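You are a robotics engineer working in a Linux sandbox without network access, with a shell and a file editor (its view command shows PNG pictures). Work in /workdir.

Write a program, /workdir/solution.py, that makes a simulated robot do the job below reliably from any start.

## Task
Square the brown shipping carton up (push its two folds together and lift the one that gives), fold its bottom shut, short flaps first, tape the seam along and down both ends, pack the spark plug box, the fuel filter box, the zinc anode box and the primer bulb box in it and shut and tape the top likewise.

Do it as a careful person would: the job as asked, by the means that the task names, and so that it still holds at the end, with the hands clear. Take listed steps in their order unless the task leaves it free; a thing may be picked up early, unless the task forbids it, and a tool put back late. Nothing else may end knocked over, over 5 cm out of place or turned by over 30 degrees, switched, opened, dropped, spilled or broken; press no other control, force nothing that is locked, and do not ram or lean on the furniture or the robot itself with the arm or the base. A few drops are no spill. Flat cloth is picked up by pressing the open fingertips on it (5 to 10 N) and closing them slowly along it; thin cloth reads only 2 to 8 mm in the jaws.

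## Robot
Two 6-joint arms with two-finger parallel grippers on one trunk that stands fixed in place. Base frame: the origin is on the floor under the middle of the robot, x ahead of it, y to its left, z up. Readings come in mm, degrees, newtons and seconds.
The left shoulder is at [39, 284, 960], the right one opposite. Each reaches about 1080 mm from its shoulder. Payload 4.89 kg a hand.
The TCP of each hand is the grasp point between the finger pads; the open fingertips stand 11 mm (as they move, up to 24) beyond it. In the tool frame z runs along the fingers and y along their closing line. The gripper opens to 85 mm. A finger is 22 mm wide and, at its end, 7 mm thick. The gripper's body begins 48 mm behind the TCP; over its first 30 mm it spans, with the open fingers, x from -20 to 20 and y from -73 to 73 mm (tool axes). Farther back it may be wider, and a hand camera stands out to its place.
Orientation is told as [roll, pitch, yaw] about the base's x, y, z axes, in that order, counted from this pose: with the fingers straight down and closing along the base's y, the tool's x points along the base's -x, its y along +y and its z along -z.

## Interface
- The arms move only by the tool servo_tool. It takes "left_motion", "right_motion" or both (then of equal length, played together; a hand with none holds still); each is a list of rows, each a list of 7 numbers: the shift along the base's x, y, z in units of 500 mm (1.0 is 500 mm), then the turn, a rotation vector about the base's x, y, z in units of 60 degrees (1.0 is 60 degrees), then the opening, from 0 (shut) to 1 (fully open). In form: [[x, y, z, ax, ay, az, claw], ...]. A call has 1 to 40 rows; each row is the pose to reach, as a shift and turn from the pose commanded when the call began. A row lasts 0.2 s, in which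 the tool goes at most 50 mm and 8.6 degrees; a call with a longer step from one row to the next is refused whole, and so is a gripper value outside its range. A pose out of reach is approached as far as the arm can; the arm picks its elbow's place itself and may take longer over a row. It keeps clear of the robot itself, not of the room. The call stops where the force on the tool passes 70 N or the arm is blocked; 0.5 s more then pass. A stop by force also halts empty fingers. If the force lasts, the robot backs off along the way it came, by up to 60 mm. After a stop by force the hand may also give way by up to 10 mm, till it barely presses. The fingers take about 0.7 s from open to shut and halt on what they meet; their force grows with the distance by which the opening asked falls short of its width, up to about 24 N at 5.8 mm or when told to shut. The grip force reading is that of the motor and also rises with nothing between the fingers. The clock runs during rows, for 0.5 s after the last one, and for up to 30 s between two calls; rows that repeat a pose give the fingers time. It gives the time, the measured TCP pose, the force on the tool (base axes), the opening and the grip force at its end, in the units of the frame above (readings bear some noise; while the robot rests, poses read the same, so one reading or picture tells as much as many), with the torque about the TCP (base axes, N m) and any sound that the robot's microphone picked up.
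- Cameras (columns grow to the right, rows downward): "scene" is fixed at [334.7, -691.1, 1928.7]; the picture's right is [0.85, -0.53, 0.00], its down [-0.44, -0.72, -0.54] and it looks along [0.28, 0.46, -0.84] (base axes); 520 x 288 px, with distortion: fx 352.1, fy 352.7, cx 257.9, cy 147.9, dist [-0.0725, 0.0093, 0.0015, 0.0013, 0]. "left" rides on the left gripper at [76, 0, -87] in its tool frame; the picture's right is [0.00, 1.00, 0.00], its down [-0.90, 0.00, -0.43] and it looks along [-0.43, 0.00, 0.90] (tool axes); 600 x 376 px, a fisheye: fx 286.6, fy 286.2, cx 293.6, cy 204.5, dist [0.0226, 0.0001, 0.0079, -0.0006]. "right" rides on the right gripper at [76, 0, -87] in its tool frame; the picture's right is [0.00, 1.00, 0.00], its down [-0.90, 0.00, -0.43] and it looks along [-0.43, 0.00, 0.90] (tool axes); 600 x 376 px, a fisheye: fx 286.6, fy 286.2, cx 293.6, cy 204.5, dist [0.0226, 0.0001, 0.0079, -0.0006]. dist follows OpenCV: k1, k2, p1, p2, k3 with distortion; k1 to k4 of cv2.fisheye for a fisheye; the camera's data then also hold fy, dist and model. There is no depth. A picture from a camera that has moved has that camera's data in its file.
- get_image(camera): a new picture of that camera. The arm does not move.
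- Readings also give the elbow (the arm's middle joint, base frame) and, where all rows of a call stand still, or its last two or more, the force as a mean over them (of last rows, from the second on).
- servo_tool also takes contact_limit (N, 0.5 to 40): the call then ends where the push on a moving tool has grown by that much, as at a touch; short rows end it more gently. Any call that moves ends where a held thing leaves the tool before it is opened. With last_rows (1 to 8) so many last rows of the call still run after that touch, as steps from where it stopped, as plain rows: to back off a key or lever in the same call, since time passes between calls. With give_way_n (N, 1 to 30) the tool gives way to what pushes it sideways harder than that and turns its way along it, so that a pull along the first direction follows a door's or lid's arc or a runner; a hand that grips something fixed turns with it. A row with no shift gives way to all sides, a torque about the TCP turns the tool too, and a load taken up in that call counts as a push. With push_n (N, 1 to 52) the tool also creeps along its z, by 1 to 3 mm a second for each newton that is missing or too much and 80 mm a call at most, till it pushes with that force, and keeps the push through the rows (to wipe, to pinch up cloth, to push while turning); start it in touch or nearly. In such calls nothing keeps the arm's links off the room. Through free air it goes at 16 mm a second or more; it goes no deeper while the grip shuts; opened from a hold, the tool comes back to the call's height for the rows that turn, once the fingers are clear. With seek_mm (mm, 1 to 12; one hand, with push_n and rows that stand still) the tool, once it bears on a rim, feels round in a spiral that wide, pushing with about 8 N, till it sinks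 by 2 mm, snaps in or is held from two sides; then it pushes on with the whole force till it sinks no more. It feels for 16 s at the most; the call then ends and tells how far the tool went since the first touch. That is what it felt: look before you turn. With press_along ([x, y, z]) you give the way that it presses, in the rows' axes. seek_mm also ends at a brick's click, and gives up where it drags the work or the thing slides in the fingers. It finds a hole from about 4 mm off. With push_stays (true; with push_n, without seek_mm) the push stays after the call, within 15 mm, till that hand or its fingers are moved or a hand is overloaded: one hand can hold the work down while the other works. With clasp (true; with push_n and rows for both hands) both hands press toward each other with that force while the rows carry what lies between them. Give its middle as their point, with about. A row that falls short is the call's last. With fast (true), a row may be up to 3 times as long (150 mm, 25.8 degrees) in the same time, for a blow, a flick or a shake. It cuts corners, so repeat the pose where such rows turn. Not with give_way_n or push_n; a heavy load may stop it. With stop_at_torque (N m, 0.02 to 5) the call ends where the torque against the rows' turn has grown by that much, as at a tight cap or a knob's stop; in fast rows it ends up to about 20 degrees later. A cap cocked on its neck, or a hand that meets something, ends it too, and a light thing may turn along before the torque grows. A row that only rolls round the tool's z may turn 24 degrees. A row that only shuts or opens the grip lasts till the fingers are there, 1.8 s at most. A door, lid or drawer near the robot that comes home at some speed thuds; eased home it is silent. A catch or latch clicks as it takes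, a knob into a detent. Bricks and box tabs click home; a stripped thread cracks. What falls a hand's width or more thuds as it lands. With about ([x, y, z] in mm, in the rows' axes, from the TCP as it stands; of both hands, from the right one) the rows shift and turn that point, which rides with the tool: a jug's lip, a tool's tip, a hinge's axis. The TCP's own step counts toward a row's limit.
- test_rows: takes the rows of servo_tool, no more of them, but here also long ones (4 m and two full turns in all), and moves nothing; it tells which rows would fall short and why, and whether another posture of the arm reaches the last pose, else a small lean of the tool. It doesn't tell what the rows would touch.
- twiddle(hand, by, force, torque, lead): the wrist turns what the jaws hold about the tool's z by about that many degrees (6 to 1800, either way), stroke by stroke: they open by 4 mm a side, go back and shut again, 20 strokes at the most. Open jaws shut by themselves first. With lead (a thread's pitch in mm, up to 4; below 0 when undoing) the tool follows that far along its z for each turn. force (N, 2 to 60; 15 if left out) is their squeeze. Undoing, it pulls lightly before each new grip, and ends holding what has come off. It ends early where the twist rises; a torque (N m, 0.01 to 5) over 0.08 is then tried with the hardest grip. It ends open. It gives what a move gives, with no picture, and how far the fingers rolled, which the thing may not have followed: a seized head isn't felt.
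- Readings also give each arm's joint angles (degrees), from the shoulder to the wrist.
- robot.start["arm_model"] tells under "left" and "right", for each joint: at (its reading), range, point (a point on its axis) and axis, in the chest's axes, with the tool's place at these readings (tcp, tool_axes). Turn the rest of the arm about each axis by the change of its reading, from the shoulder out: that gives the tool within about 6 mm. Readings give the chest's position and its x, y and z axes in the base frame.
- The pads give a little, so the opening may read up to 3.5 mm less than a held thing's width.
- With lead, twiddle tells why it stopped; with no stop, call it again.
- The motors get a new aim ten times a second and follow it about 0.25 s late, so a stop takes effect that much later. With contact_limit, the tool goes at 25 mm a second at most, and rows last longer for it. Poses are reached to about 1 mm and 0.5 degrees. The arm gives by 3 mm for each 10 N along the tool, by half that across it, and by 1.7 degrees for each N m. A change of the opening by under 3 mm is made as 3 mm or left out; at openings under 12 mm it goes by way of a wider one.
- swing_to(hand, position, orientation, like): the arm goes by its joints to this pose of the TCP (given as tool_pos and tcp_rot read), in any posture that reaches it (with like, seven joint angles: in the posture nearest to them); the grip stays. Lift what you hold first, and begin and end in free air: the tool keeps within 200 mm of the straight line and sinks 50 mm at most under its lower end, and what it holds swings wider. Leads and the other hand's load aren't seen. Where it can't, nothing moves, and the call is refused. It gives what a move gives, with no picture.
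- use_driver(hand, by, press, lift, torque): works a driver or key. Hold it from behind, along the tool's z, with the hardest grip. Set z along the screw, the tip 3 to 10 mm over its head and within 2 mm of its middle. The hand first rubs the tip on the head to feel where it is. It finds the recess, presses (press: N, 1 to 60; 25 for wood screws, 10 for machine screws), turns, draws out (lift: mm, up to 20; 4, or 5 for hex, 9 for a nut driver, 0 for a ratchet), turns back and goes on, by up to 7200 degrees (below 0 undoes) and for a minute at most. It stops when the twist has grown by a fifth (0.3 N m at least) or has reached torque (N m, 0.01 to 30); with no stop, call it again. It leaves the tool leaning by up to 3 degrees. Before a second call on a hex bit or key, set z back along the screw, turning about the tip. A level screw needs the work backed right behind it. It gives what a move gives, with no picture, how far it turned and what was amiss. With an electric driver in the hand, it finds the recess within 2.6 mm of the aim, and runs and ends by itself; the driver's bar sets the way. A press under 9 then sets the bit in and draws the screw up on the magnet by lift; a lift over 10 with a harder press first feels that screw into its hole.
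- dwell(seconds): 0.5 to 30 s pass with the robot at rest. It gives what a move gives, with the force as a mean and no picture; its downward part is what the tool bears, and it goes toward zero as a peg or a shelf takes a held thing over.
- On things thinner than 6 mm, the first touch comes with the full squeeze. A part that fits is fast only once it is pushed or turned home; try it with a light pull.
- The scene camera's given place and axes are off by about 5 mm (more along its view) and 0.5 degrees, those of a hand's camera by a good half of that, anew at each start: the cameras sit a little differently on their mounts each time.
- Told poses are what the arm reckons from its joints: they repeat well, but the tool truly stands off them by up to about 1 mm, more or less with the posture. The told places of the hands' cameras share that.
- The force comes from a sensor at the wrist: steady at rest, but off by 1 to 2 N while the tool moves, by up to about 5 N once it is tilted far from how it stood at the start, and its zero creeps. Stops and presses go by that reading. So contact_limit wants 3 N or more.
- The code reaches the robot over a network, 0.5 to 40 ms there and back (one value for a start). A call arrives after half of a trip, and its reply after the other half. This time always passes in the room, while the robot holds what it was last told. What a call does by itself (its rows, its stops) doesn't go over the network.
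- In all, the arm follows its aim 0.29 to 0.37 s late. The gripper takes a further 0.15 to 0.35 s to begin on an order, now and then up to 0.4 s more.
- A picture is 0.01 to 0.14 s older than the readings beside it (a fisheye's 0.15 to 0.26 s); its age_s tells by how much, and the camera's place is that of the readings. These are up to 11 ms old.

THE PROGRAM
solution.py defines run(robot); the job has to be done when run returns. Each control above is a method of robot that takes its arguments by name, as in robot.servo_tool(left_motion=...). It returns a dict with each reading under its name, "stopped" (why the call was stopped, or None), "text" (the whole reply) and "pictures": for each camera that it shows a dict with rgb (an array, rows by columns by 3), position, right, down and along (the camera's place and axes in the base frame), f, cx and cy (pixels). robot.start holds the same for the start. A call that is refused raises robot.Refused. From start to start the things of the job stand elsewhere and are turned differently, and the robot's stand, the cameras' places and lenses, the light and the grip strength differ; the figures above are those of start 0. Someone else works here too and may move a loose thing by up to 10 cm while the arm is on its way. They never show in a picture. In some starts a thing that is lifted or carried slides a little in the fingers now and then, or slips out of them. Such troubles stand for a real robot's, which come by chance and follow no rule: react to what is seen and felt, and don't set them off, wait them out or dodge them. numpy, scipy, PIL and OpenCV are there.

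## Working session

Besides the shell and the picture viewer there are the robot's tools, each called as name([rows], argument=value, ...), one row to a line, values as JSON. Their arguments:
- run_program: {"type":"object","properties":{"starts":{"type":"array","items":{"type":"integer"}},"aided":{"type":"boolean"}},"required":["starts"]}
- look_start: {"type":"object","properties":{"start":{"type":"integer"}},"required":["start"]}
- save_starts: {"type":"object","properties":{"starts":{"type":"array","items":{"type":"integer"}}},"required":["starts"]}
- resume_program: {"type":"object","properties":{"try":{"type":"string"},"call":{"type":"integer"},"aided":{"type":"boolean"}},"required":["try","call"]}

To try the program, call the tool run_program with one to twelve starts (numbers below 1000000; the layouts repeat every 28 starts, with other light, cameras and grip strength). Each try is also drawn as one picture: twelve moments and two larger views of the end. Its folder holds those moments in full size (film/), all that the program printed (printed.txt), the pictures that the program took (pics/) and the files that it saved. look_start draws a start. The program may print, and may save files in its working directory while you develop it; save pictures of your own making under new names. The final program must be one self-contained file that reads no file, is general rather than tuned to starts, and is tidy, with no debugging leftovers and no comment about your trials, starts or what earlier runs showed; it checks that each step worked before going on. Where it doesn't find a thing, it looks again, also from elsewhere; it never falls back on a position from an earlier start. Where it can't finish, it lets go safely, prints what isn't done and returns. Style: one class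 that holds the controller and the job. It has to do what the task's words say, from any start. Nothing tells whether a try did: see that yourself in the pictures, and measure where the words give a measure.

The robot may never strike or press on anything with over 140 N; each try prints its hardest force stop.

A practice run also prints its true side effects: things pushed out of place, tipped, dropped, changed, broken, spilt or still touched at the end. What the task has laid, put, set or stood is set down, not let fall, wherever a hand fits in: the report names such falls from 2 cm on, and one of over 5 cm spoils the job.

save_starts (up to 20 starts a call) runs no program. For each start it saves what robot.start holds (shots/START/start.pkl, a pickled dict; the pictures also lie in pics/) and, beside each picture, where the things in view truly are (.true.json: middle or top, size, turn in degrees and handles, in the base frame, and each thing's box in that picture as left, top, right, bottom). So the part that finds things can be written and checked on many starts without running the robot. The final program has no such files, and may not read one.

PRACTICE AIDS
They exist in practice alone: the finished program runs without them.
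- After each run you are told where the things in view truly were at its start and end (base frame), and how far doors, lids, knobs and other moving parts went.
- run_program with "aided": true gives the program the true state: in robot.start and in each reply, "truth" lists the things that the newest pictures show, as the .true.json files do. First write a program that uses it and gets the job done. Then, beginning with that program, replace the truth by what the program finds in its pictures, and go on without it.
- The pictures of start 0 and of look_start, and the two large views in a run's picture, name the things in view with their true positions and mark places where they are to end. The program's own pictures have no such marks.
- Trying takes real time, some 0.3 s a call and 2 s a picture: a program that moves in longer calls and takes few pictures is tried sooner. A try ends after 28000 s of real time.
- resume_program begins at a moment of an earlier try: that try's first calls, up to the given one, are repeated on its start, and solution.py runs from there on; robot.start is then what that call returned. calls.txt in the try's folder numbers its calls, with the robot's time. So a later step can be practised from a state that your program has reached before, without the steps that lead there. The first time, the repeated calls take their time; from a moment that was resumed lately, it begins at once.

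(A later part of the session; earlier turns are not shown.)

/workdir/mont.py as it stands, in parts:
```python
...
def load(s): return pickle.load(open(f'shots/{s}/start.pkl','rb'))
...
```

View /workdir/v/s0.png

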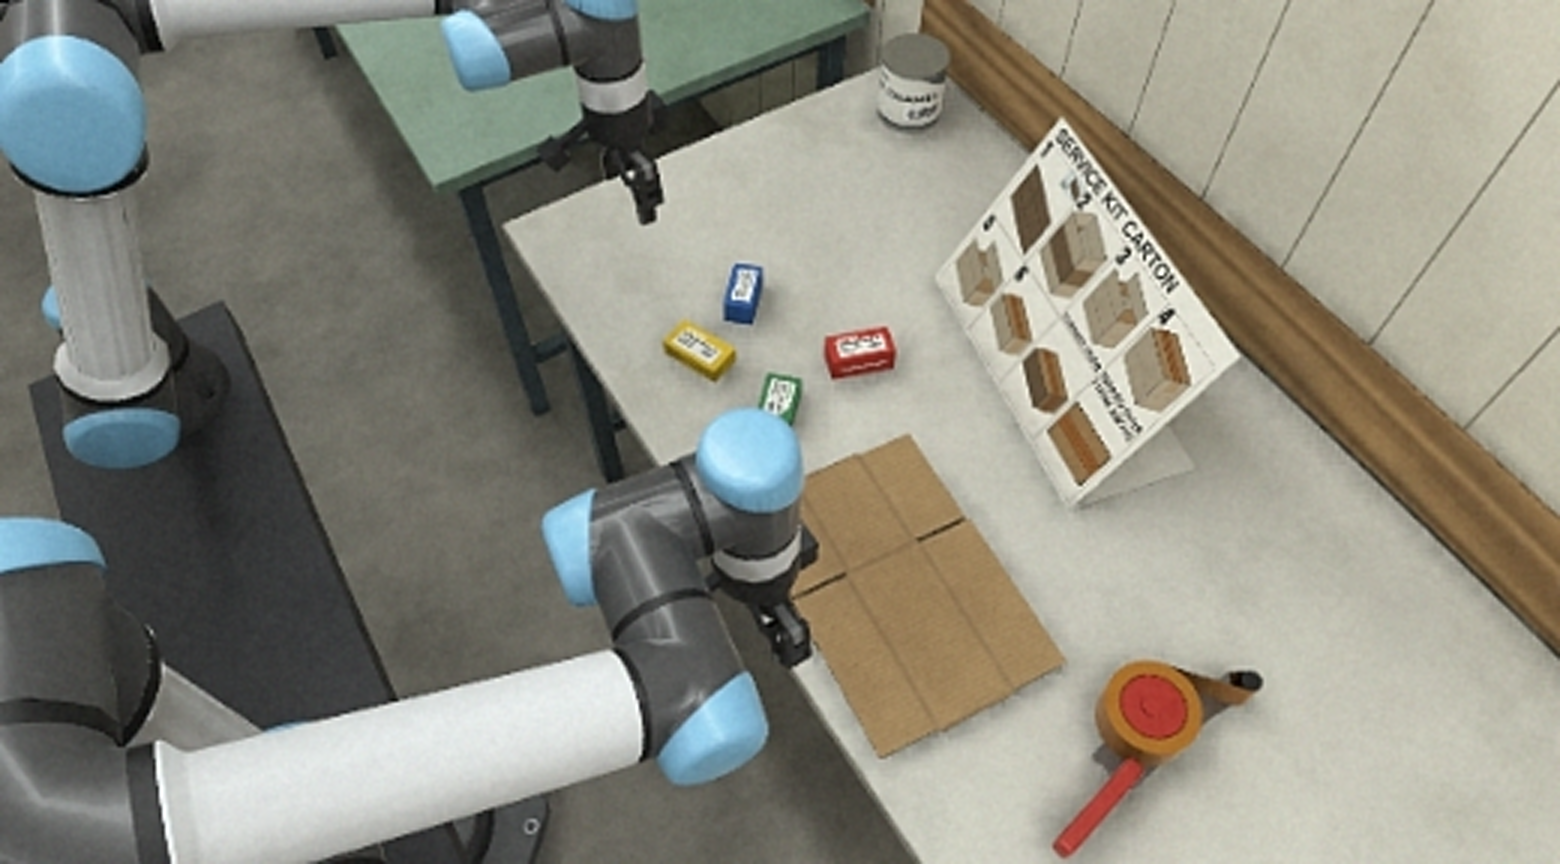

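View /workdir/v/m0.png

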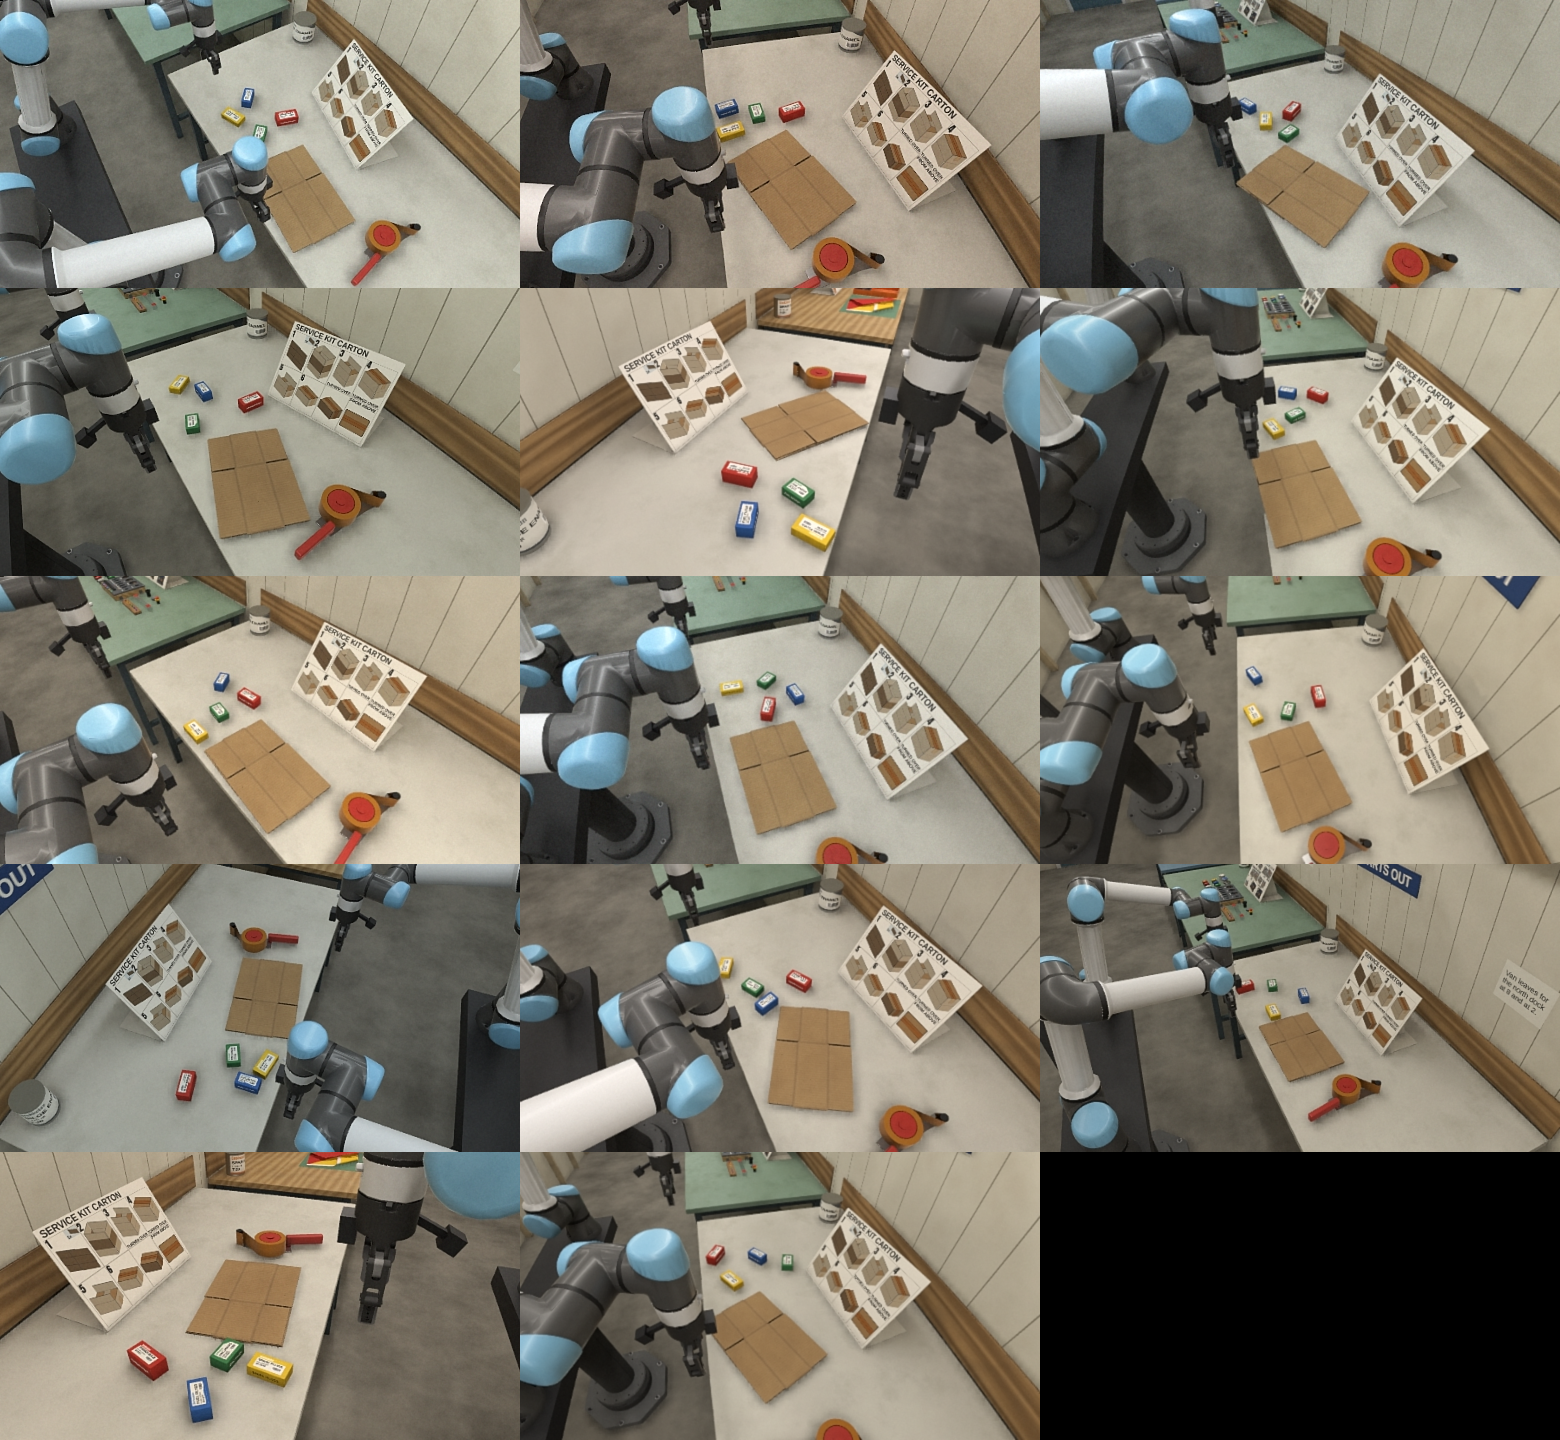

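View /workdir/v/m14.png

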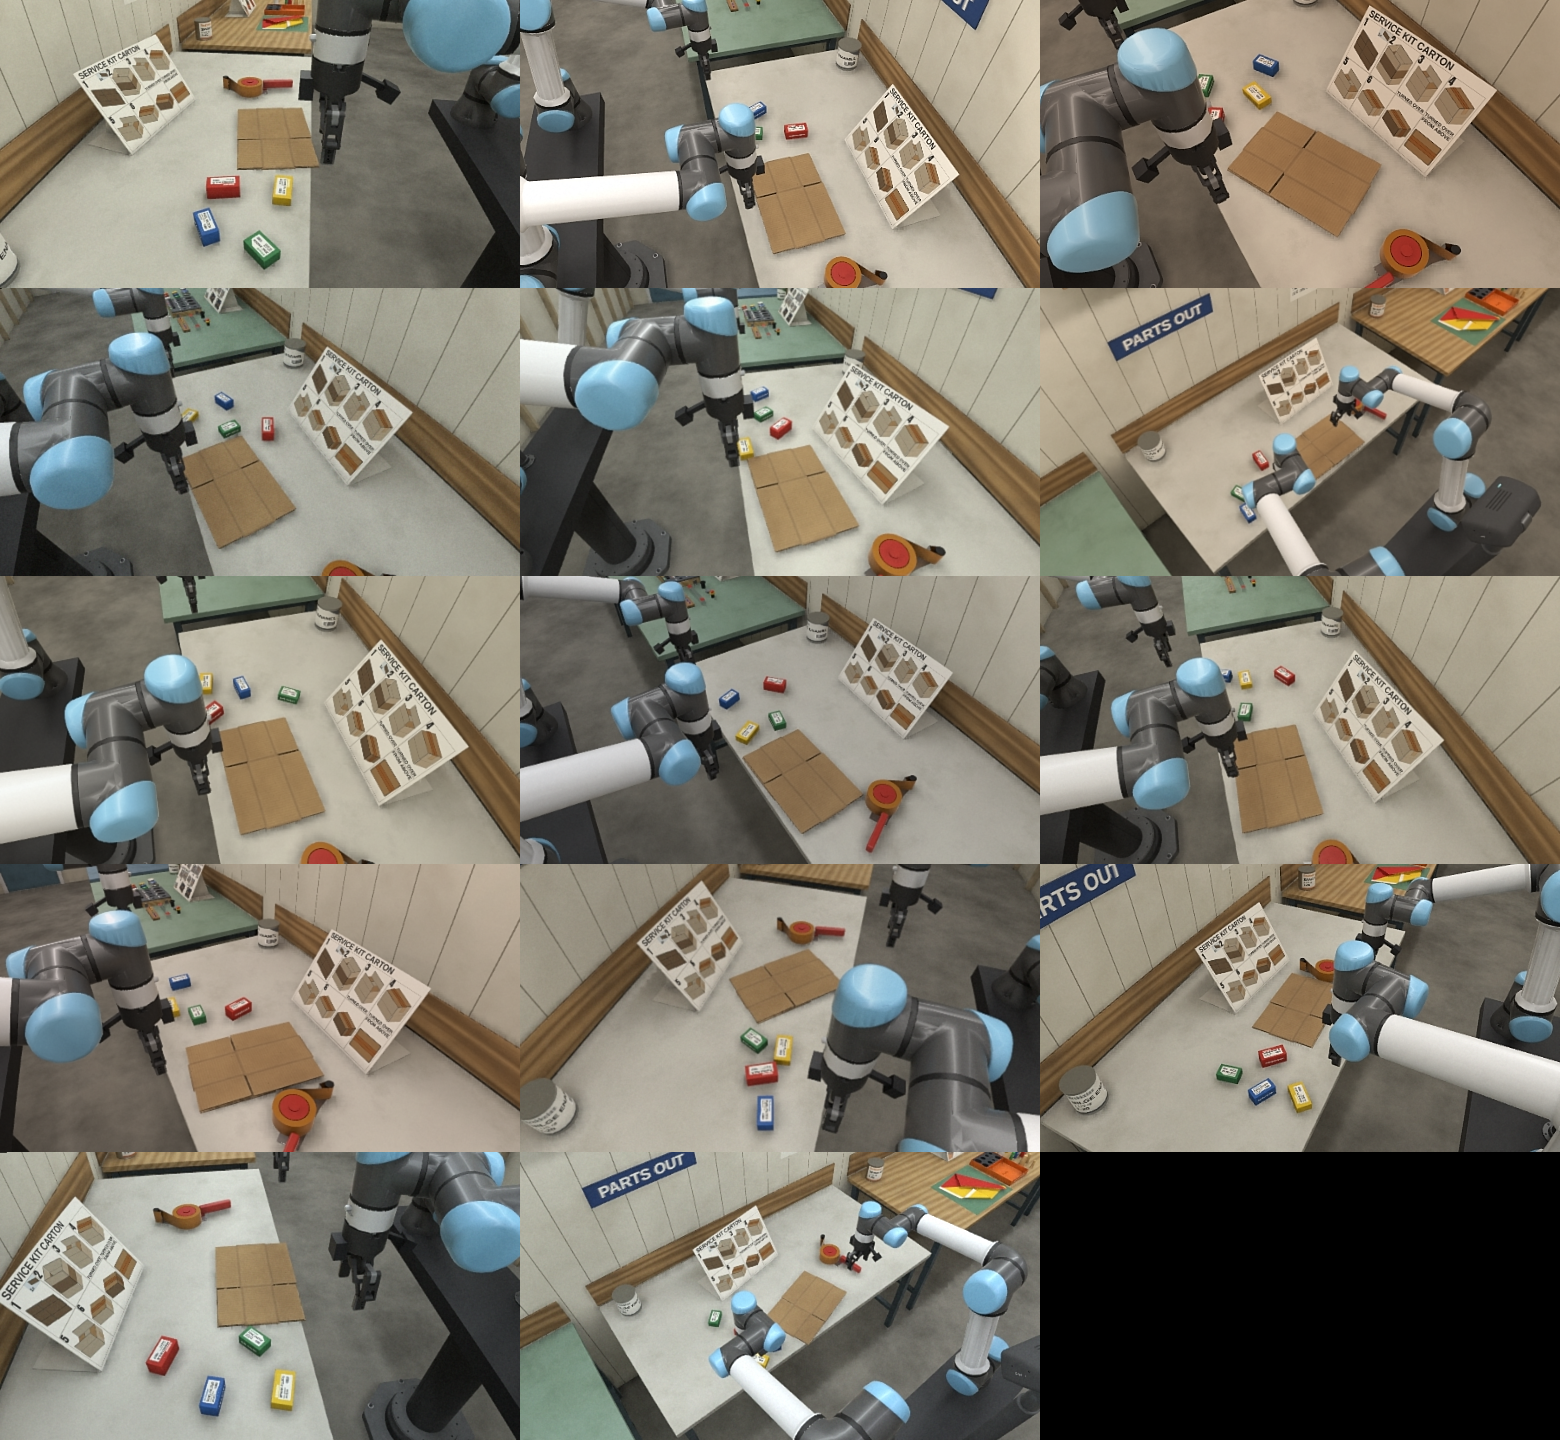

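```bash
cd /workdir; cat > base.py <<'E'
import numpy as np, cv2, json, pickle
from scipy.spatial.transform import Rotation as Rot
np.set_printoptions(precision=1, suppress=True, linewidth=200)
R0=np.diag([-1.,1.,-1.])
def rot(axis,deg):
    a=np.array(axis,float); return Rot.from_rotvec(a/np.linalg.norm(a)*np.radians(deg)).as_matrix()
def rpy(r,p,y): return Rot.from_euler('xyz',[r,p,y],degrees=True).as_matrix()@R0
def torpy(R): return Rot.from_matrix(R@R0.T).as_euler('xyz',degrees=True)
def V(*a): return np.array(a,float)
def unit(v): return np.array(v,float)/np.linalg.norm(v)
def frame(z,x):
    z=unit(z); x=np.array(x,float); x=unit(x-z*(x@z)); return np.column_stack([x,np.cross(z,x),z])
class B:
    def __init__(s,robot):
        s.r=robot; s.last=robot.start; s.cmd={}; s.claw={}; s.truth={}; s.n=0
        for h in ('left','right'):
            s.cmd[h]=s.pose(h); s.claw[h]=min(1,s.last[h+'_grip_width']/85)
        s.note(robot.start)
    def note(s,o):
        s.last={**s.last,**o}
        t=o.get('truth')
        if t:
            for x in (t['things'] if isinstance(t,dict) else t): s.truth[x['name']]=x
        return o
    def pose(s,h): return V(*s.last[h+'_tool_pos']), rpy(*s.last[h+'_tcp_rot'])
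    def force(s,h): return V(*s.last[h+'_ft_force'])
    def show(s,tag=''):
        o=s.last
        print(tag,'t',o['time'],'stop',o.get('stopped'))
        for h in ('left','right'):
            print('   ',h[0],o[h+'_tool_pos'],o[h+'_tcp_rot'],'F',o[h+'_ft_force'],'M',o[h+'_moment'],'g',o[h+'_grip_width'],o[h+'_gripper_force'],'q',[int(a) for a in o[h+'_joint angles']])
    def play(s,paths,**kw):
        n=max(len(p) for p in paths.values())
        paths={h:list(p)+[p[-1]]*(n-len(p)) for h,p in paths.items()}
        for i in range(0,n,40):
            a={}
            for h,p in paths.items():
                p0,r0=s.cmd[h]
                a[h+'_motion']=[[*((q-p0)/500).tolist(),*(Rot.from_matrix(R@r0.T).as_rotvec(degrees=True)/60).tolist(),float(c)] for q,R,c in p[i:i+40]]
            o=s.note(s.r.servo_tool(**a,**kw))
            for h,p in paths.items():
                q,R,c=p[i:i+40][-1]; s.claw[h]=c
                s.cmd[h]=s.pose(h) if o['stopped'] else (q,R)
            if o['stopped']:
                print('STOPPED',o['stopped']); break
        return o
    def go(s,left=None,right=None,step=40,turn=8,hold=0,**kw):
        goals={h:g for h,g in (('left',left),('right',right)) if g is not None}
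        n=1; G={}
        for h,g in goals.items():
            g=list(g)+[None]*(3-len(g))
            p=s.cmd[h][0] if g[0] is None else np.array(g[0],float); R=s.cmd[h][1] if g[1] is None else g[1]; c=s.claw[h] if g[2] is None else g[2]
            rv=Rot.from_matrix(R@s.cmd[h][1].T).as_rotvec()
            n=max(n,int(np.ceil(np.linalg.norm(p-s.cmd[h][0])/step)),int(np.ceil(np.degrees(np.linalg.norm(rv))/turn)))
            G[h]=(p,rv,c)
        P={}
        for h,(p,rv,c) in G.items():
            p0,r0=s.cmd[h]
            P[h]=[(p0+(p-p0)*k/n,Rot.from_rotvec(rv*k/n).as_matrix()@r0,c) for k in range(1,n+1)]
            P[h]+=[P[h][-1]]*hold
        return s.play(P,**kw)
    def mv(s,h,p=None,R=None,c=None,**kw): return s.go(**{h:(p,R,c)},**kw)
    def pic(s,cam,name=None):
        o=s.note(s.r.get_image(camera=cam)); p=o['pictures'][cam]
        if name:
            cv2.imwrite(name+'.png',p['rgb'][:,:,::-1]); pickle.dump(p,open(name+'.pkl','wb'))
        return p
    def tr(s,sub=''):
        for n,t in s.truth.items():
            if sub in n: print('  T',n.replace('brown shipping ',''),{k:v for k,v in t.items() if k not in('name','box','moves')})
E
cat > e1.py <<'E'
def run(robot):
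    b=B(robot)
    print(type(robot.start.get('truth')), [m for m in dir(robot) if not m.startswith('_')])
    b.tr()
    o=b.go(left=([780,100,1000],rpy(0,-30,-30)),right=([700,-600,950],rpy(0,0,0)))
    print(o.keys()); print(o['text']); b.show()
    b.pic('left','a0'); b.pic('right','a1'); b.pic('scene','a2'); b.tr('gun')
    b.go(left=([900,-40,950],rpy(0,-35,-10)),right=([800,-620,880],rpy(0,25,0)))
    b.show(); b.pic('left','a3'); b.pic('right','a4')
    b.go(left=([950,-140,900],rpy(0,-35,0)),right=([900,-620,850],rpy(0,25,0)))
    b.show(); b.pic('left','a5'); b.pic('right','a6')
    b.go(left=([800,200,1000],rpy(0,0,0)),right=([750,-280,950],rpy(0,25,0)))
    b.show(); b.pic('left','a7'); b.pic('right','a8'); b.pic('scene','a9')
    b.tr()
E
cat base.py e1.py > solution.py; python3 -c "
import json
for c in ['scene']:
  for s in [1,9]:
    for t in json.load(open(f'/workdir/shots/{s}/pics/000_{c}.true.json'))['things']: print(t)
"
```

```text
{'name': 'brown shipping carton', 'centre': [784.0, -94.0, 742.0], 'size': [220.0, 101.0, 4.0], 'yaw': -67.0, 'tilt': 0, 'foot_top_z': [740.0, 743.0]}
{'name': 'spark plug box', 'centre': [656.0, 81.0, 754.0], 'size': [92.0, 50.0, 28.0], 'yaw': -169.0, 'tilt': 0, 'foot_top_z': [740.0, 768.0], 'box': [196, 121, 225, 143]}
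{'name': 'brown shipping carton inside', 'top': [743.0, -111.0, 818.0], 'size': [208.0, 138.0], 'yaw': -67.0}
{'name': 'fuel filter box', 'centre': [654.0, 192.0, 760.0], 'size': [80.0, 42.0, 40.0], 'yaw': 12.0, 'tilt': 0, 'foot_top_z': [740.0, 780.0], 'box': [195, 99, 219, 119]}
{'name': 'zinc anode box', 'centre': [763.0, 149.0, 755.0], 'size': [75.0, 48.0, 30.0], 'yaw': -86.0, 'tilt': 0, 'foot_top_z': [740.0, 770.0], 'box': [228, 103, 245, 124]}
{'name': 'primer bulb box', 'centre': [893.0, 122.0, 761.0], 'size': [90.0, 45.0, 42.0], 'yaw': -168.0, 'tilt': 0, 'foot_top_z': [740.0, 782.0], 'box': [259, 100, 285, 123]}
{'name': 'brown shipping carton back bottom flap', 'centre': [760.0, -266.0, 751.0], 'handles': [[747.0, -311.0, 751.0]], 'moves': 'turns', 'axis': [0.39, -0.92, 0.0], 'pivot': [796.0, -251.0, 751.0], 'now': 0.0, 'shut_open': [90.0, 0.0], 'box': [230, 182, 292, 250]}
{'name': 'brown shipping carton front bottom flap', 'centre': [702.0, -128.0, 742.0], 'handles': [[660.0, -107.0, 742.0]], 'moves': 'turns', 'axis': [-0.39, 0.92, 0.0], 'pivot': [737.0, -113.0, 742.0], 'now': 0.0, 'shut_open': [90.0, 0.0], 'box': [207, 162, 249, 211]}
{'name': 'red tape gun', 'centre': [835.0, -455.0, 769.0], 'size': [307.0, 125.0, 58.0], 'yaw': 15.0, 'tilt': 0, 'foot_top_z': [740.0, 798.0], 'handles': [[748.0, -495.0, 769.0]], 'box': [252, 237, 365, 307]}
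{'name': 'brown shipping carton back wall', 'centre': [842.0, -232.0, 751.0], 'moves': 'turns', 'axis': [-0.92, -0.39, 0.0], 'pivot': [885.0, -333.0, 749.0], 'now': 178.0, 'shut_open': [90.0, 0.0], 'box': [249, 166, 320, 235]}
{'name': 'brown shipping carton left bottom flap', 'centre': [692.0, -95.0, 748.0], 'handles': [[674.0, -128.0, 749.0]], 'moves': 'turns', 'axis': [0.39, -0.92, 0.03], 'pivot': [727.0, -80.0, 748.0], 'now': 0.0, 'shut_open': [90.0, 0.0], 'box': [208, 151, 250, 192]}
{'name': 'brown shipping carton left wall', 'centre': [770.0, -61.0, 748.0], 'moves': 'turns', 'axis': [-0.92, -0.39, 0.0], 'pivot': [799.0, -130.0, 749.0], 'now': 2.0, 'shut_open': [90.0, 0.0], 'box': [226, 138, 273, 180]}
{'name': 'brown shipping carton back top flap', 'centre': [924.0, -197.0, 751.0], 'handles': [[951.0, -185.0, 751.0]], 'moves': 'turns', 'axis': [-0.39, 0.92, 0.0], 'pivot': [889.0, -212.0, 751.0], 'now': 0.0, 'shut_open': [90.0, 0.0], 'box': [275, 156, 337, 215]}
{'name': 'brown shipping carton', 'centre': [883.0, -220.0, 742.0], 'size': [220.0, 101.0, 4.0], 'yaw': -79.0, 'tilt': 0, 'foot_top_z': [740.0, 743.0]}
{'name': 'spark plug box', 'centre': [797.0, -5.0, 754.0], 'size': [92.0, 50.0, 28.0], 'yaw': -101.0, 'tilt': 0, 'foot_top_z': [740.0, 768.0], 'box': [253, 185, 279, 216]}
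{'name': 'brown shipping carton inside', 'top': [839.0, -229.0, 818.0], 'size': [208.0, 138.0], 'yaw': -79.0}
{'name': 'fuel filter box', 'centre': [828.0, 83.0, 760.0], 'size': [80.0, 42.0, 40.0], 'yaw': -179.0, 'tilt': 0, 'foot_top_z': [740.0, 780.0], 'box': [234, 207, 261, 230]}
{'name': 'zinc anode box', 'centre': [914.0, 2.0, 755.0], 'size': [75.0, 48.0, 30.0], 'yaw': -65.0, 'tilt': 0, 'foot_top_z': [740.0, 770.0], 'box': [226, 179, 241, 204]}
{'name': 'primer bulb box', 'centre': [1014.0, 162.0, 761.0], 'size': [90.0, 45.0, 42.0], 'yaw': 103.0, 'tilt': 0, 'foot_top_z': [740.0, 782.0], 'box': [175, 206, 197, 237]}
{'name': 'brown shipping carton back bottom flap', 'centre': [824.0, -384.0, 751.0], 'handles': [[802.0, -425.0, 751.0]], 'moves': 'turns', 'axis': [0.19, -0.98, 0.0], 'pivot': [861.0, -377.0, 751.0], 'now': 0.0, 'shut_open': [90.0, 0.0], 'box': [278, 98, 303, 142]}
{'name': 'brown shipping carton front bottom flap', 'centre': [796.0, -237.0, 742.0], 'handles': [[760.0, -208.0, 742.0]], 'moves': 'turns', 'axis': [-0.19, 0.98, 0.0], 'pivot': [833.0, -230.0, 742.0], 'now': 0.0, 'shut_open': [90.0, 0.0], 'box': [273, 139, 298, 175]}
{'name': 'brown shipping carton back wall', 'centre': [911.0, -367.0, 751.0], 'moves': 'turns', 'axis': [-0.98, -0.19, 0.0], 'pivot': [932.0, -475.0, 749.0], 'now': 178.0, 'shut_open': [90.0, 0.0], 'box': [252, 95, 285, 140]}
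{'name': 'brown shipping carton left bottom flap', 'centre': [793.0, -202.0, 748.0], 'handles': [[768.0, -231.0, 749.0]], 'moves': 'turns', 'axis': [0.19, -0.98, 0.03], 'pivot': [830.0, -195.0, 748.0], 'now': 0.0, 'shut_open': [90.0, 0.0], 'box': [272, 140, 297, 175]}
{'name': 'brown shipping carton left wall', 'centre': [876.0, -186.0, 748.0], 'moves': 'turns', 'axis': [-0.98, -0.19, 0.0], 'pivot': [890.0, -259.0, 749.0], 'now': 2.0, 'shut_open': [90.0, 0.0], 'box': [246, 136, 277, 173]}
{'name': 'brown shipping carton back top flap', 'centre': [998.0, -351.0, 751.0], 'handles': [[1028.0, -345.0, 751.0]], 'moves': 'turns', 'axis': [-0.19, 0.98, 0.0], 'pivot': [961.0, -358.0, 751.0], 'now': 0.0, 'shut_open': [90.0, 0.0], 'box': [233, 93, 261, 136]}
{'name': 'red tape gun', 'centre': [1009.0, -564.0, 769.0], 'size': [307.0, 125.0, 58.0], 'yaw': 12.0, 'tilt': 0, 'foot_top_z': [740.0, 798.0], 'handles': [[921.0, -601.0, 769.0]], 'box': [229, 58, 299, 89]}
{'name': 'brown shipping carton front top flap', 'centre': [970.0, -203.0, 742.0], 'handles': [[999.0, -198.0, 742.0]], 'moves': 'turns', 'axis': [0.19, -0.98, 0.0], 'pivot': [933.0, -211.0, 742.0], 'now': 0.0, 'shut_open': [90.0, 0.0], 'box': [225, 133, 252, 169]}
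```

run_program(starts=[0], aided=true)

```text
start 0: the program ran to its end; ended at 11 s after 14 calls; force stops 0; side effects: none; picture: runs/004_start0/film.png
truly, at the start (base frame, mm): brown shipping carton middle [753.0, -225.0, 742.0], turned -95.0 degrees; spark plug box middle [715.0, 136.0, 754.0], turned -68.0 degrees; brown shipping carton inside top [709.0, -221.0, 818.0], turned -95.0 degrees; fuel filter box middle [819.0, 188.0, 760.0], turned -132.0 degrees; zinc anode box middle [762.0, -1.0, 755.0], turned -135.0 degrees; primer bulb box middle [901.0, 9.0, 761.0], turned -19.0 degrees; brown shipping carton back bottom flap middle [651.0, -366.0, 751.0], turned to 0.0 degrees (shut 90.0, open 0.0); brown shipping carton front bottom flap middle [665.0, -217.0, 742.0], turned to 0.0 degrees (shut 90.0, open 0.0); brown shipping carton back wall middle [740.0, -374.0, 751.0], turned to 178.0 degrees (shut 90.0, open 0.0); brown shipping carton left bottom flap middle [672.0, -182.0, 748.0], turned to 0.0 degrees (shut 90.0, open 0.0); brown shipping carton left wall middle [756.0, -190.0, 748.0], turned to 2.0 degrees (shut 90.0, open 0.0); brown shipping carton back top flap middle [828.0, -382.0, 751.0], turned to 0.0 degrees (shut 90.0, open 0.0); brown shipping carton front top flap middle [842.0, -233.0, 742.0], turned to 0.0 degrees (shut 90.0, open 0.0); brown shipping carton left top flap middle [841.0, -197.0, 748.0], turned to 0.0 degrees (shut 90.0, open 0.0)
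truly, at the end (base frame, mm): brown shipping carton middle [753.0, -225.0, 742.0], turned -95.0 degrees; spark plug box middle [715.0, 136.0, 754.0], turned -68.0 degrees; brown shipping carton inside top [709.0, -221.0, 818.0], turned -95.0 degrees; fuel filter box middle [819.0, 188.0, 760.0], turned -132.0 degrees; zinc anode box middle [762.0, -1.0, 755.0], turned -135.0 degrees; primer bulb box middle [901.0, 9.0, 761.0], turned -19.0 degrees; brown shipping carton back bottom flap middle [651.0, -366.0, 751.0], turned to 0.0 degrees (shut 90.0, open 0.0); brown shipping carton front bottom flap middle [665.0, -217.0, 742.0], turned to 0.0 degrees (shut 90.0, open 0.0); brown shipping carton left bottom flap middle [672.0, -182.0, 748.0], turned to 0.0 degrees (shut 90.0, open 0.0); brown shipping carton back wall middle [740.0, -374.0, 751.0], turned to 178.0 degrees (shut 90.0, open 0.0); brown shipping carton left wall middle [756.0, -190.0, 748.0], turned to 2.0 degrees (shut 90.0, open 0.0); brown shipping carton back top flap middle [828.0, -382.0, 751.0], turned to 0.0 degrees (shut 90.0, open 0.0); brown shipping carton front top flap middle [842.0, -233.0, 742.0], turned to 0.0 degrees (shut 90.0, open 0.0); brown shipping carton left top flap middle [841.0, -197.0, 748.0], turned to 0.0 degrees (shut 90.0, open 0.0); red tape gun middle [852.0, -609.0, 769.0], turned 11.0 degrees
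truly, parts that move: brown shipping carton back bottom flap turns from 90 (shut) to 0 (open) degrees: 0 at the start, 0 to 0 on the way, 0 at the end; brown shipping carton front bottom flap turns from 90 (shut) to 0 (open) degrees: 0 at the start, 0 to 0 on the way, 0 at the end; brown shipping carton back wall turns from 90 (shut) to 0 (open) degrees: 178 at the start, 178 to 178 on the way, 178 at the end; brown shipping carton left bottom flap turns from 90 (shut) to 0 (open) degrees: 0 at the start, 0 to 0 on the way, 0 at the end; brown shipping carton left wall turns from 90 (shut) to 0 (open) degrees: 2 at the start, 2 to 2 on the way, 2 at the end; brown shipping carton back top flap turns from 90 (shut) to 0 (open) degrees: 0 at the start, 0 to 0 on the way, 0 at the end; brown shipping carton front top flap turns from 90 (shut) to 0 (open) degrees: 0 at the start, 0 to 0 on the way, 0 at the end; brown shipping carton left top flap turns from 90 (shut) to 0 (open) degrees: 0 at the start, 0 to 0 on the way, 0 at the end
  T primer bulb box {'centre': [901.0, 9.0, 761.0], 'size': [90.0, 45.0, 42.0], 'yaw': -19.0, 'tilt': 0, 'foot_top_z': [740.0, 782.0]}
  T carton back bottom flap {'centre': [651.0, -366.0, 751.0], 'handles': [[618.0, -399.0, 751.0]], 'axis': [-0.09, -1.0, 0.0], 'pivot': [689.0, -369.0, 751.0], 'now': 0.0, 'shut_open': [90.0, 0.0]}
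  T carton front bottom flap {'centre': [665.0, -217.0, 742.0], 'handles': [[638.0, -178.0, 742.0]], 'axis': [0.09, 1.0, 0.0], 'pivot': [703.0, -220.0, 742.0], 'now': 0.0, 'shut_open': [90.0, 0.0]}
  T carton back wall {'centre': [740.0, -374.0, 751.0], 'axis': [-1.0, 0.09, 0.0], 'pivot': [730.0, -483.0, 749.0], 'now': 178.0, 'shut_open': [90.0, 0.0]}
  T carton left bottom flap {'centre': [672.0, -182.0, 748.0], 'handles': [[640.0, -203.0, 749.0]], 'axis': [-0.09, -1.0, 0.03], 'pivot': [710.0, -185.0, 748.0], 'now': 0.0, 'shut_open': [90.0, 0.0]}
  T carton left wall {'centre': [756.0, -190.0, 748.0], 'axis': [-1.0, 0.09, 0.0], 'pivot': [750.0, -264.0, 749.0], 'now': 2.0, 'shut_open': [90.0, 0.0]}
  T carton back top flap {'centre': [828.0, -382.0, 751.0], 'handles': [[858.0, -385.0, 751.0]], 'axis': [0.09, 1.0, 0.0], 'pivot': [790.0, -379.0, 751.0], 'now': 0.0, 'shut_open': [90.0, 0.0]}
  T carton front top flap {'centre': [842.0, -233.0, 742.0], 'handles': [[871.0, -235.0, 742.0]], 'axis': [-0.09, -1.0, 0.0], 'pivot': [804.0, -229.0, 742.0], 'now': 0.0, 'shut_open': [90.0, 0.0]}
  T carton left top flap {'centre': [841.0, -197.0, 748.0], 'handles': [[871.0, -200.0, 748.0]], 'axis': [0.09, 1.0, -0.03], 'pivot': [803.0, -194.0, 748.0], 'now': 0.0, 'shut_open': [90.0, 0.0]}
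  T red tape gun {'centre': [852.0, -609.0, 769.0], 'size': [307.0, 125.0, 58.0], 'yaw': 11.0, 'tilt': 0, 'foot_top_z': [740.0, 798.0], 'handles': [[763.0, -644.0, 769.0]]}
  T carton right wall {'centre': [736.0, -409.0, 744.0], 'axis': [-1.0, 0.09, 0.0], 'pivot': [743.0, -334.0, 743.0], 'now': 2.0, 'shut_open': [90.0, 0.0]}
  T carton right bottom flap {'centre': [652.0, -401.0, 744.0], 'handles': [[624.0, -375.0, 744.0]], 'axis': [0.09, 1.0, -0.03], 'pivot': [690.0, -405.0, 744.0], 'now': -0.0, 'shut_open': [90.0, 0.0]}
  T carton right top flap {'centre': [821.0, -417.0, 744.0], 'handles': [[851.0, -419.0, 744.0]], 'axis': [-0.09, -1.0, 0.03], 'pivot': [783.0, -413.0, 744.0], 'now': -0.0, 'shut_open': [90.0, 0.0]}
  T carton leaflet {'centre': [1132.0, -149.0, 873.0], 'size': [420.0, 193.0, 265.0], 'yaw': -102.0, 'tilt': 0, 'foot_top_z': [740.0, 1005.0]}
```

```bash
cd /workdir; ls runs/004_start0 runs/004_start0/*/; cat runs/004_start0/printed.txt | head -90 | cut -c1-250; cat runs/004_start0/calls.txt | cut -c1-200
cat > tile.py <<'E'
import cv2,sys,numpy as np
# usage: tile.py out cols scale files...
out,cols,sc=sys.argv[1],int(sys.argv[2]),float(sys.argv[3])
ims=[]
for f in sys.argv[4:]:
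    im=cv2.imread(f)
    if im is None: print('missing',f); continue
    im=cv2.resize(im,None,fx=sc,fy=sc,interpolation=cv2.INTER_CUBIC if sc>1 else cv2.INTER_AREA)
    cv2.putText(im,f.split('/')[-1][:-4],(3,14),0,0.5,(0,0,0),3);cv2.putText(im,f.split('/')[-1][:-4],(3,14),0,0.5,(0,255,255),1)
    ims.append(im)
H=max(i.shape[0] for i in ims);W=max(i.shape[1] for i in ims)
ims=[cv2.copyMakeBorder(i,0,H-i.shape[0],0,W-i.shape[1],0) for i in ims]
while len(ims)%cols: ims.append(ims[0]*0)
cv2.imwrite(out,np.vstack([np.hstack(ims[i:i+cols]) for i in range(0,len(ims),cols)]))
E
cd runs/004_start0; python3 ../../tile.py ../../v/t.png 2 1.4 a0.png a3.png a5.png a1.png a4.png a6.png
```

```text
runs/004_start0:
a0.pkl
a0.png
a1.pkl
a1.png
a2.pkl
a2.png
a3.pkl
a3.png
a4.pkl
a4.png
a5.pkl
a5.png
a6.pkl
a6.png
a7.pkl
a7.png
a8.pkl
a8.png
a9.pkl
a9.png
calls.txt
film
film.png
pics
printed.txt
solution.py

runs/004_start0/film/:
00_0s.png
01_0s.png
02_2s.png
03_2s.png
04_2s.png
05_11s.png
06_11s.png
07_11s.png
08_11s.png
09_11s.png
10_11s.png
11_11s.png

runs/004_start0/pics/:
000_left.json
000_left.png
000_right.json
000_right.png
000_scene.json
000_scene.png
002_left.json
002_left.png
003_right.json
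003_right.png
004_scene.json
004_scene.png
006_left.json
006_left.png
007_right.json
007_right.png
009_left.json
009_left.png
010_right.json
010_right.png
013_left.json
013_left.png
014_right.json
014_right.png
015_scene.json
015_scene.png
<class 'list'> ['Refused', 'start']
  T carton {'centre': [753.0, -225.0, 742.0], 'size': [220.0, 101.0, 4.0], 'yaw': -95.0, 'tilt': 0, 'foot_top_z': [740.0, 743.0]}
  T spark plug box {'centre': [715.0, 136.0, 754.0], 'size': [92.0, 50.0, 28.0], 'yaw': -68.0, 'tilt': 0, 'foot_top_z': [740.0, 768.0]}
  T carton inside {'top': [709.0, -221.0, 818.0], 'size': [208.0, 138.0], 'yaw': -95.0}
  T fuel filter box {'centre': [819.0, 188.0, 760.0], 'size': [80.0, 42.0, 40.0], 'yaw': -132.0, 'tilt': 0, 'foot_top_z': [740.0, 780.0]}
  T zinc anode box {'centre': [762.0, -1.0, 755.0], 'size': [75.0, 48.0, 30.0], 'yaw': -135.0, 'tilt': 0, 'foot_top_z': [740.0, 770.0]}
  T primer bulb box {'centre': [901.0, 9.0, 761.0], 'size': [90.0, 45.0, 42.0], 'yaw': -19.0, 'tilt': 0, 'foot_top_z': [740.0, 782.0]}
  T carton back bottom flap {'centre': [651.0, -366.0, 751.0], 'handles': [[618.0, -399.0, 751.0]], 'axis': [-0.09, -1.0, 0.0], 'pivot': [689.0, -369.0, 751.0], 'now': 0.0, 'shut_open': [90.0, 0.0]}
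  T carton front bottom flap {'centre': [665.0, -217.0, 742.0], 'handles': [[638.0, -178.0, 742.0]], 'axis': [0.09, 1.0, 0.0], 'pivot': [703.0, -220.0, 742.0], 'now': 0.0, 'shut_open': [90.0, 0.0]}
  T carton back wall {'centre': [740.0, -374.0, 751.0], 'axis': [-1.0, 0.09, 0.0], 'pivot': [730.0, -483.0, 749.0], 'now': 178.0, 'shut_open': [90.0, 0.0]}
  T carton left bottom flap {'centre': [672.0, -182.0, 748.0], 'handles': [[640.0, -203.0, 749.0]], 'axis': [-0.09, -1.0, 0.03], 'pivot': [710.0, -185.0, 748.0], 'now': 0.0, 'shut_open': [90.0, 0.0]}
  T carton left wall {'centre': [756.0, -190.0, 748.0], 'axis': [-1.0, 0.09, 0.0], 'pivot': [750.0, -264.0, 749.0], 'now': 2.0, 'shut_open': [90.0, 0.0]}
  T carton back top flap {'centre': [828.0, -382.0, 751.0], 'handles': [[858.0, -385.0, 751.0]], 'axis': [0.09, 1.0, 0.0], 'pivot': [790.0, -379.0, 751.0], 'now': 0.0, 'shut_open': [90.0, 0.0]}
  T carton front top flap {'centre': [842.0, -233.0, 742.0], 'handles': [[871.0, -235.0, 742.0]], 'axis': [-0.09, -1.0, 0.0], 'pivot': [804.0, -229.0, 742.0], 'now': 0.0, 'shut_open': [90.0, 0.0]}
  T carton left top flap {'centre': [841.0, -197.0, 748.0], 'handles': [[871.0, -200.0, 748.0]], 'axis': [0.09, 1.0, -0.03], 'pivot': [803.0, -194.0, 748.0], 'now': 0.0, 'shut_open': [90.0, 0.0]}
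dict_keys(['stopped', 'text', 'time', 'left_tool_pos', 'left_tcp_rot', 'left_ft_force', 'left_moment', 'left_grip_width', 'left_gripper_force', 'left_joint angles', 'left_elbow', 'right_tool_pos', 'right_tcp_rot', 'right_ft_force', 'right_moment', 'r
time: 2.2
left_tool_pos: [780.1, 99.6, 1000.4]
left_tcp_rot: [0.1, -29.7, -30.1]
left_ft_force: [0.4, -1.4, -1.6]
left_moment: [0.12, -0.08, 0.04]
left_grip_width: 85.1
left_gripper_force: 0.0
left_joint angles: [11.4, 30.0, 0.0, 85.0, 143.4, 81.0, -16.3]
left_elbow: [267.1, 370.9, 1328.0]
right_tool_pos: [700.0, -600.7, 950.6]
right_tcp_rot: [0.1, 0.1, 0.1]
right_ft_force: [-0.5, 0.4, 0.1]
right_moment: [-0.07, -0.06, 0.0]
right_grip_width: 85.1
right_gripper_force: 0.0
right_joint angles: [-27.4, 26.4, 0.0, 85.8, 112.0, 89.9, -27.5]
right_elbow: [231.1, -501.0, 1341.1]
left joints allow a turn about the tool's z of: [150.0, -190.0]
right joints allow a turn about the tool's z of: [200.0, -140.0]
chest position: [-0.1, 0.1, 960.3]
chest axes: [[1.0, 0.0, 0.0001], [0.0, 1.0, -0.0002], [-0.0001, 0.0002, 1.0]]
 t 2.2 stop None
    l [780.1, 99.6, 1000.4] [0.1, -29.7, -30.1] F [0.4, -1.4, -1.6] M [0.12, -0.08, 0.04] g 85.1 0.0 q [11, 30, 0, 85, 143, 81, -16]
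    r [700.0, -600.7, 950.6] [0.1, 0.1, 0.1] F [-0.5, 0.4, 0.1] M [-0.07, -0.06, 0.0] g 85.1 0.0 q [-27, 26, 0, 85, 112, 89, -27]
  T red tape gun {'centre': [852.0, -609.0, 769.0], 'size': [307.0, 125.0, 58.0], 'yaw': 11.0, 'tilt': 0, 'foot_top_z': [740.0, 798.0], 'handles': [[763.0, -644.0, 769.0]]}
 t 4.8 stop None
    l [899.3, -40.0, 950.0] [-0.1, -35.2, -9.9] F [0.4, -1.3, -1.4] M [0.14, -0.11, 0.08] g 85.1 0.0 q [22, 56, 0, 48, 139, 97, 10]
    r [800.0, -619.8, 881.0] [0.0, 25.1, 0.0] F [-1.4, 1.3, 0.5] M [-0.18, -0.22, 0.07] g 85.1 0.2 q [-22, 61, 0, 32, 70, 99, -20]
 t 7.0 stop None
    l [924.6, -89.8, 925.1] [-0.2, -35.0, -4.9] F [-0.1, -1.5, -1.4] M [0.17, -0.13, 0.07] g 85.1 0.0 q [25, 69, 0, 27, 129, 101, 17]
    r [837.5, -619.2, 868.5] [-0.1, 24.8, -0.1] F [-1.0, 0.8, 0.5] M [-0.11, -0.16, 0.05] g 85.1 0.1 q [-21, 76, 0, 3, 56, 98, -19]
 t 10.6 stop None
    l [775.9, 248.8, 1025.2] [-3.1, -0.2, -4.3] F [-0.3, -0.1, 0.1] M [0.0, -0.02, 0.01] g 85.1 0.0 q [2, 33, 0, 64, 97, 86, -2]
    r [687.2, -280.6, 968.0] [-0.1, 24.8, -0.1] F [-1.8, 1.0, 0.1] M [-0.15, -0.24, 0.05] g 85.1 0.0 q [0, 36, 0, 63, 75, 89, 0]
  T carton {'centre': [753.0, -225.0, 742.0], 'size': [220.0, 101.0, 4.0], 'yaw': -95.0, 'tilt': 0, 'foot_top_z': [740.0, 743.0]}
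  T spark plug box {'centre': [715.0, 136.0, 754.0], 'size': [92.0, 50.0, 28.0], 'yaw': -68.0, 'tilt': 0, 'foot_top_z': [740.0, 768.0]}
  T carton inside {'top': [709.0, -221.0, 818.0], 'size': [208.0, 138.0], 'yaw': -95.0}
  T fuel filter box {'centre': [819.0, 188.0, 760.0], 'size': [80.0, 42.0, 40.0], 'yaw': -132.0, 'tilt': 0, 'foot_top_z': [740.0, 780.0]}
  T zinc anode box {'centre': [762.0, -1.0, 755.0], 'size': [75.0, 48.0, 30.0], 'yaw': -135.0, 'tilt': 0, 'foot_top_z': [740.0, 770.0]}
  T primer bulb box {'centre': [901.0, 9.0, 761.0], 'size': [90.0, 45.0, 42.0], 'yaw': -19.0, 'tilt': 0, 'foot_top_z': [740.0, 782.0]}
  T carton back bottom flap {'centre': [651.0, -366.0, 751.0], 'handles': [[618.0, -399.0, 751.0]], 'axis': [-0.09, -1.0, 0.0], 'pivot': [689.0, -369.0, 751.0], 'now': 0.0, 'shut_open': [90.0, 0.0]}
  T carton front bottom flap {'centre': [665.0, -217.0, 742.0], 'handles': [[638.0, -178.0, 742.0]], 'axis': [0.09, 1.0, 0.0], 'pivot': [703.0, -220.0, 742.0], 'now': 0.0, 'shut_open': [90.0, 0.0]}
  T carton back wall {'centre': [740.0, -374.0, 751.0], 'axis': [-1.0, 0.09, 0.0], 'pivot': [730.0, -483.0, 749.0], 'now': 178.0, 'shut_open': [90.0, 0.0]}
  T carton left bottom flap {'centre': [672.0, -182.0, 748.0], 'handles': [[640.0, -203.0, 749.0]], 'axis': [-0.09, -1.0, 0.03], 'pivot': [710.0, -185.0, 748.0], 'now': 0.0, 'shut_open': [90.0, 0.0]}
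  T carton left wall {'centre': [756.0, -190.0, 748.0], 'axis': [-1.0, 0.09, 0.0], 'pivot': [750.0, -264.0, 749.0], 'now': 2.0, 'shut_open': [90.0, 0.0]}
  T carton back top flap {'centre': [828.0, -382.0, 751.0], 'handles': [[858.0, -385.0, 751.0]], 'axis': [0.09, 1.0, 0.0], 'pivot': [790.0, -379.0, 751.0], 'now': 0.0, 'shut_open': [90.0, 0.0]}
  T carton front top flap {'centre': [842.0, -233.0, 742.0], 'handles': [[871.0, -235.0, 742.0]], 'axis': [-0.09, -1.0, 0.0], 'pivot': [804.0, -229.0, 742.0], 'now': 0.0, 'shut_open': [90.0, 0.0]}
  T carton left top flap {'centre': [841.0, -197.0, 748.0], 'handles': [[871.0, -200.0, 748.0]], 'axis': [0.09, 1.0, -0.03], 'pivot': [803.0, -194.0, 748.0], 'now': 0.0, 'shut_open': [90.0, 0.0]}
  T red tape gun {'centre': [852.0, -609.0, 769.0], 'size': [307.0, 125.0, 58.0], 'yaw': 11.0, 'tilt': 0, 'foot_top_z': [740.0, 798.0], 'handles': [[763.0, -644.0, 769.0]]}
  T carton right wall {'centre': [736.0, -409.0, 744.0], 'axis': [-1.0, 0.09, 0.0], 'pivot': [743.0, -334.0, 743.0], 'now': 2.0, 'shut_open': [90.0, 0.0]}
  T carton right bottom flap {'centre': [652.0, -401.0, 744.0], 'handles': [[624.0, -375.0, 744.0]], 'axis': [0.09, 1.0, -0.03], 'pivot': [690.0, -405.0, 744.0], 'now': -0.0, 'shut_open': [90.0, 0.0]}
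  T carton right top flap {'centre': [821.0, -417.0, 744.0], 'handles': [[851.0, -419.0, 744.0]], 'axis': [-0.09, -1.0, 0.03], 'pivot': [783.0, -413.0, 744.0], 'now': -0.0, 'shut_open': [90.0, 0.0]}
  T carton leaflet {'centre': [1132.0, -149.0, 873.0], 'size': [420.0, 193.0, 265.0], 'yaw': -102.0, 'tilt': 0, 'foot_top_z': [740.0, 1005.0]}
1 2.2 s servo_tool
2 2.2 s get_image
3 2.3 s get_image
4 2.3 s get_image
5 4.8 s servo_tool
6 4.8 s get_image
7 4.8 s get_image
8 7.0 s servo_tool
9 7.0 s get_image
10 7.0 s get_image
11 10.6 s servo_tool
12 10.6 s get_image
13 10.6 s get_image
14 10.7 s get_image
```

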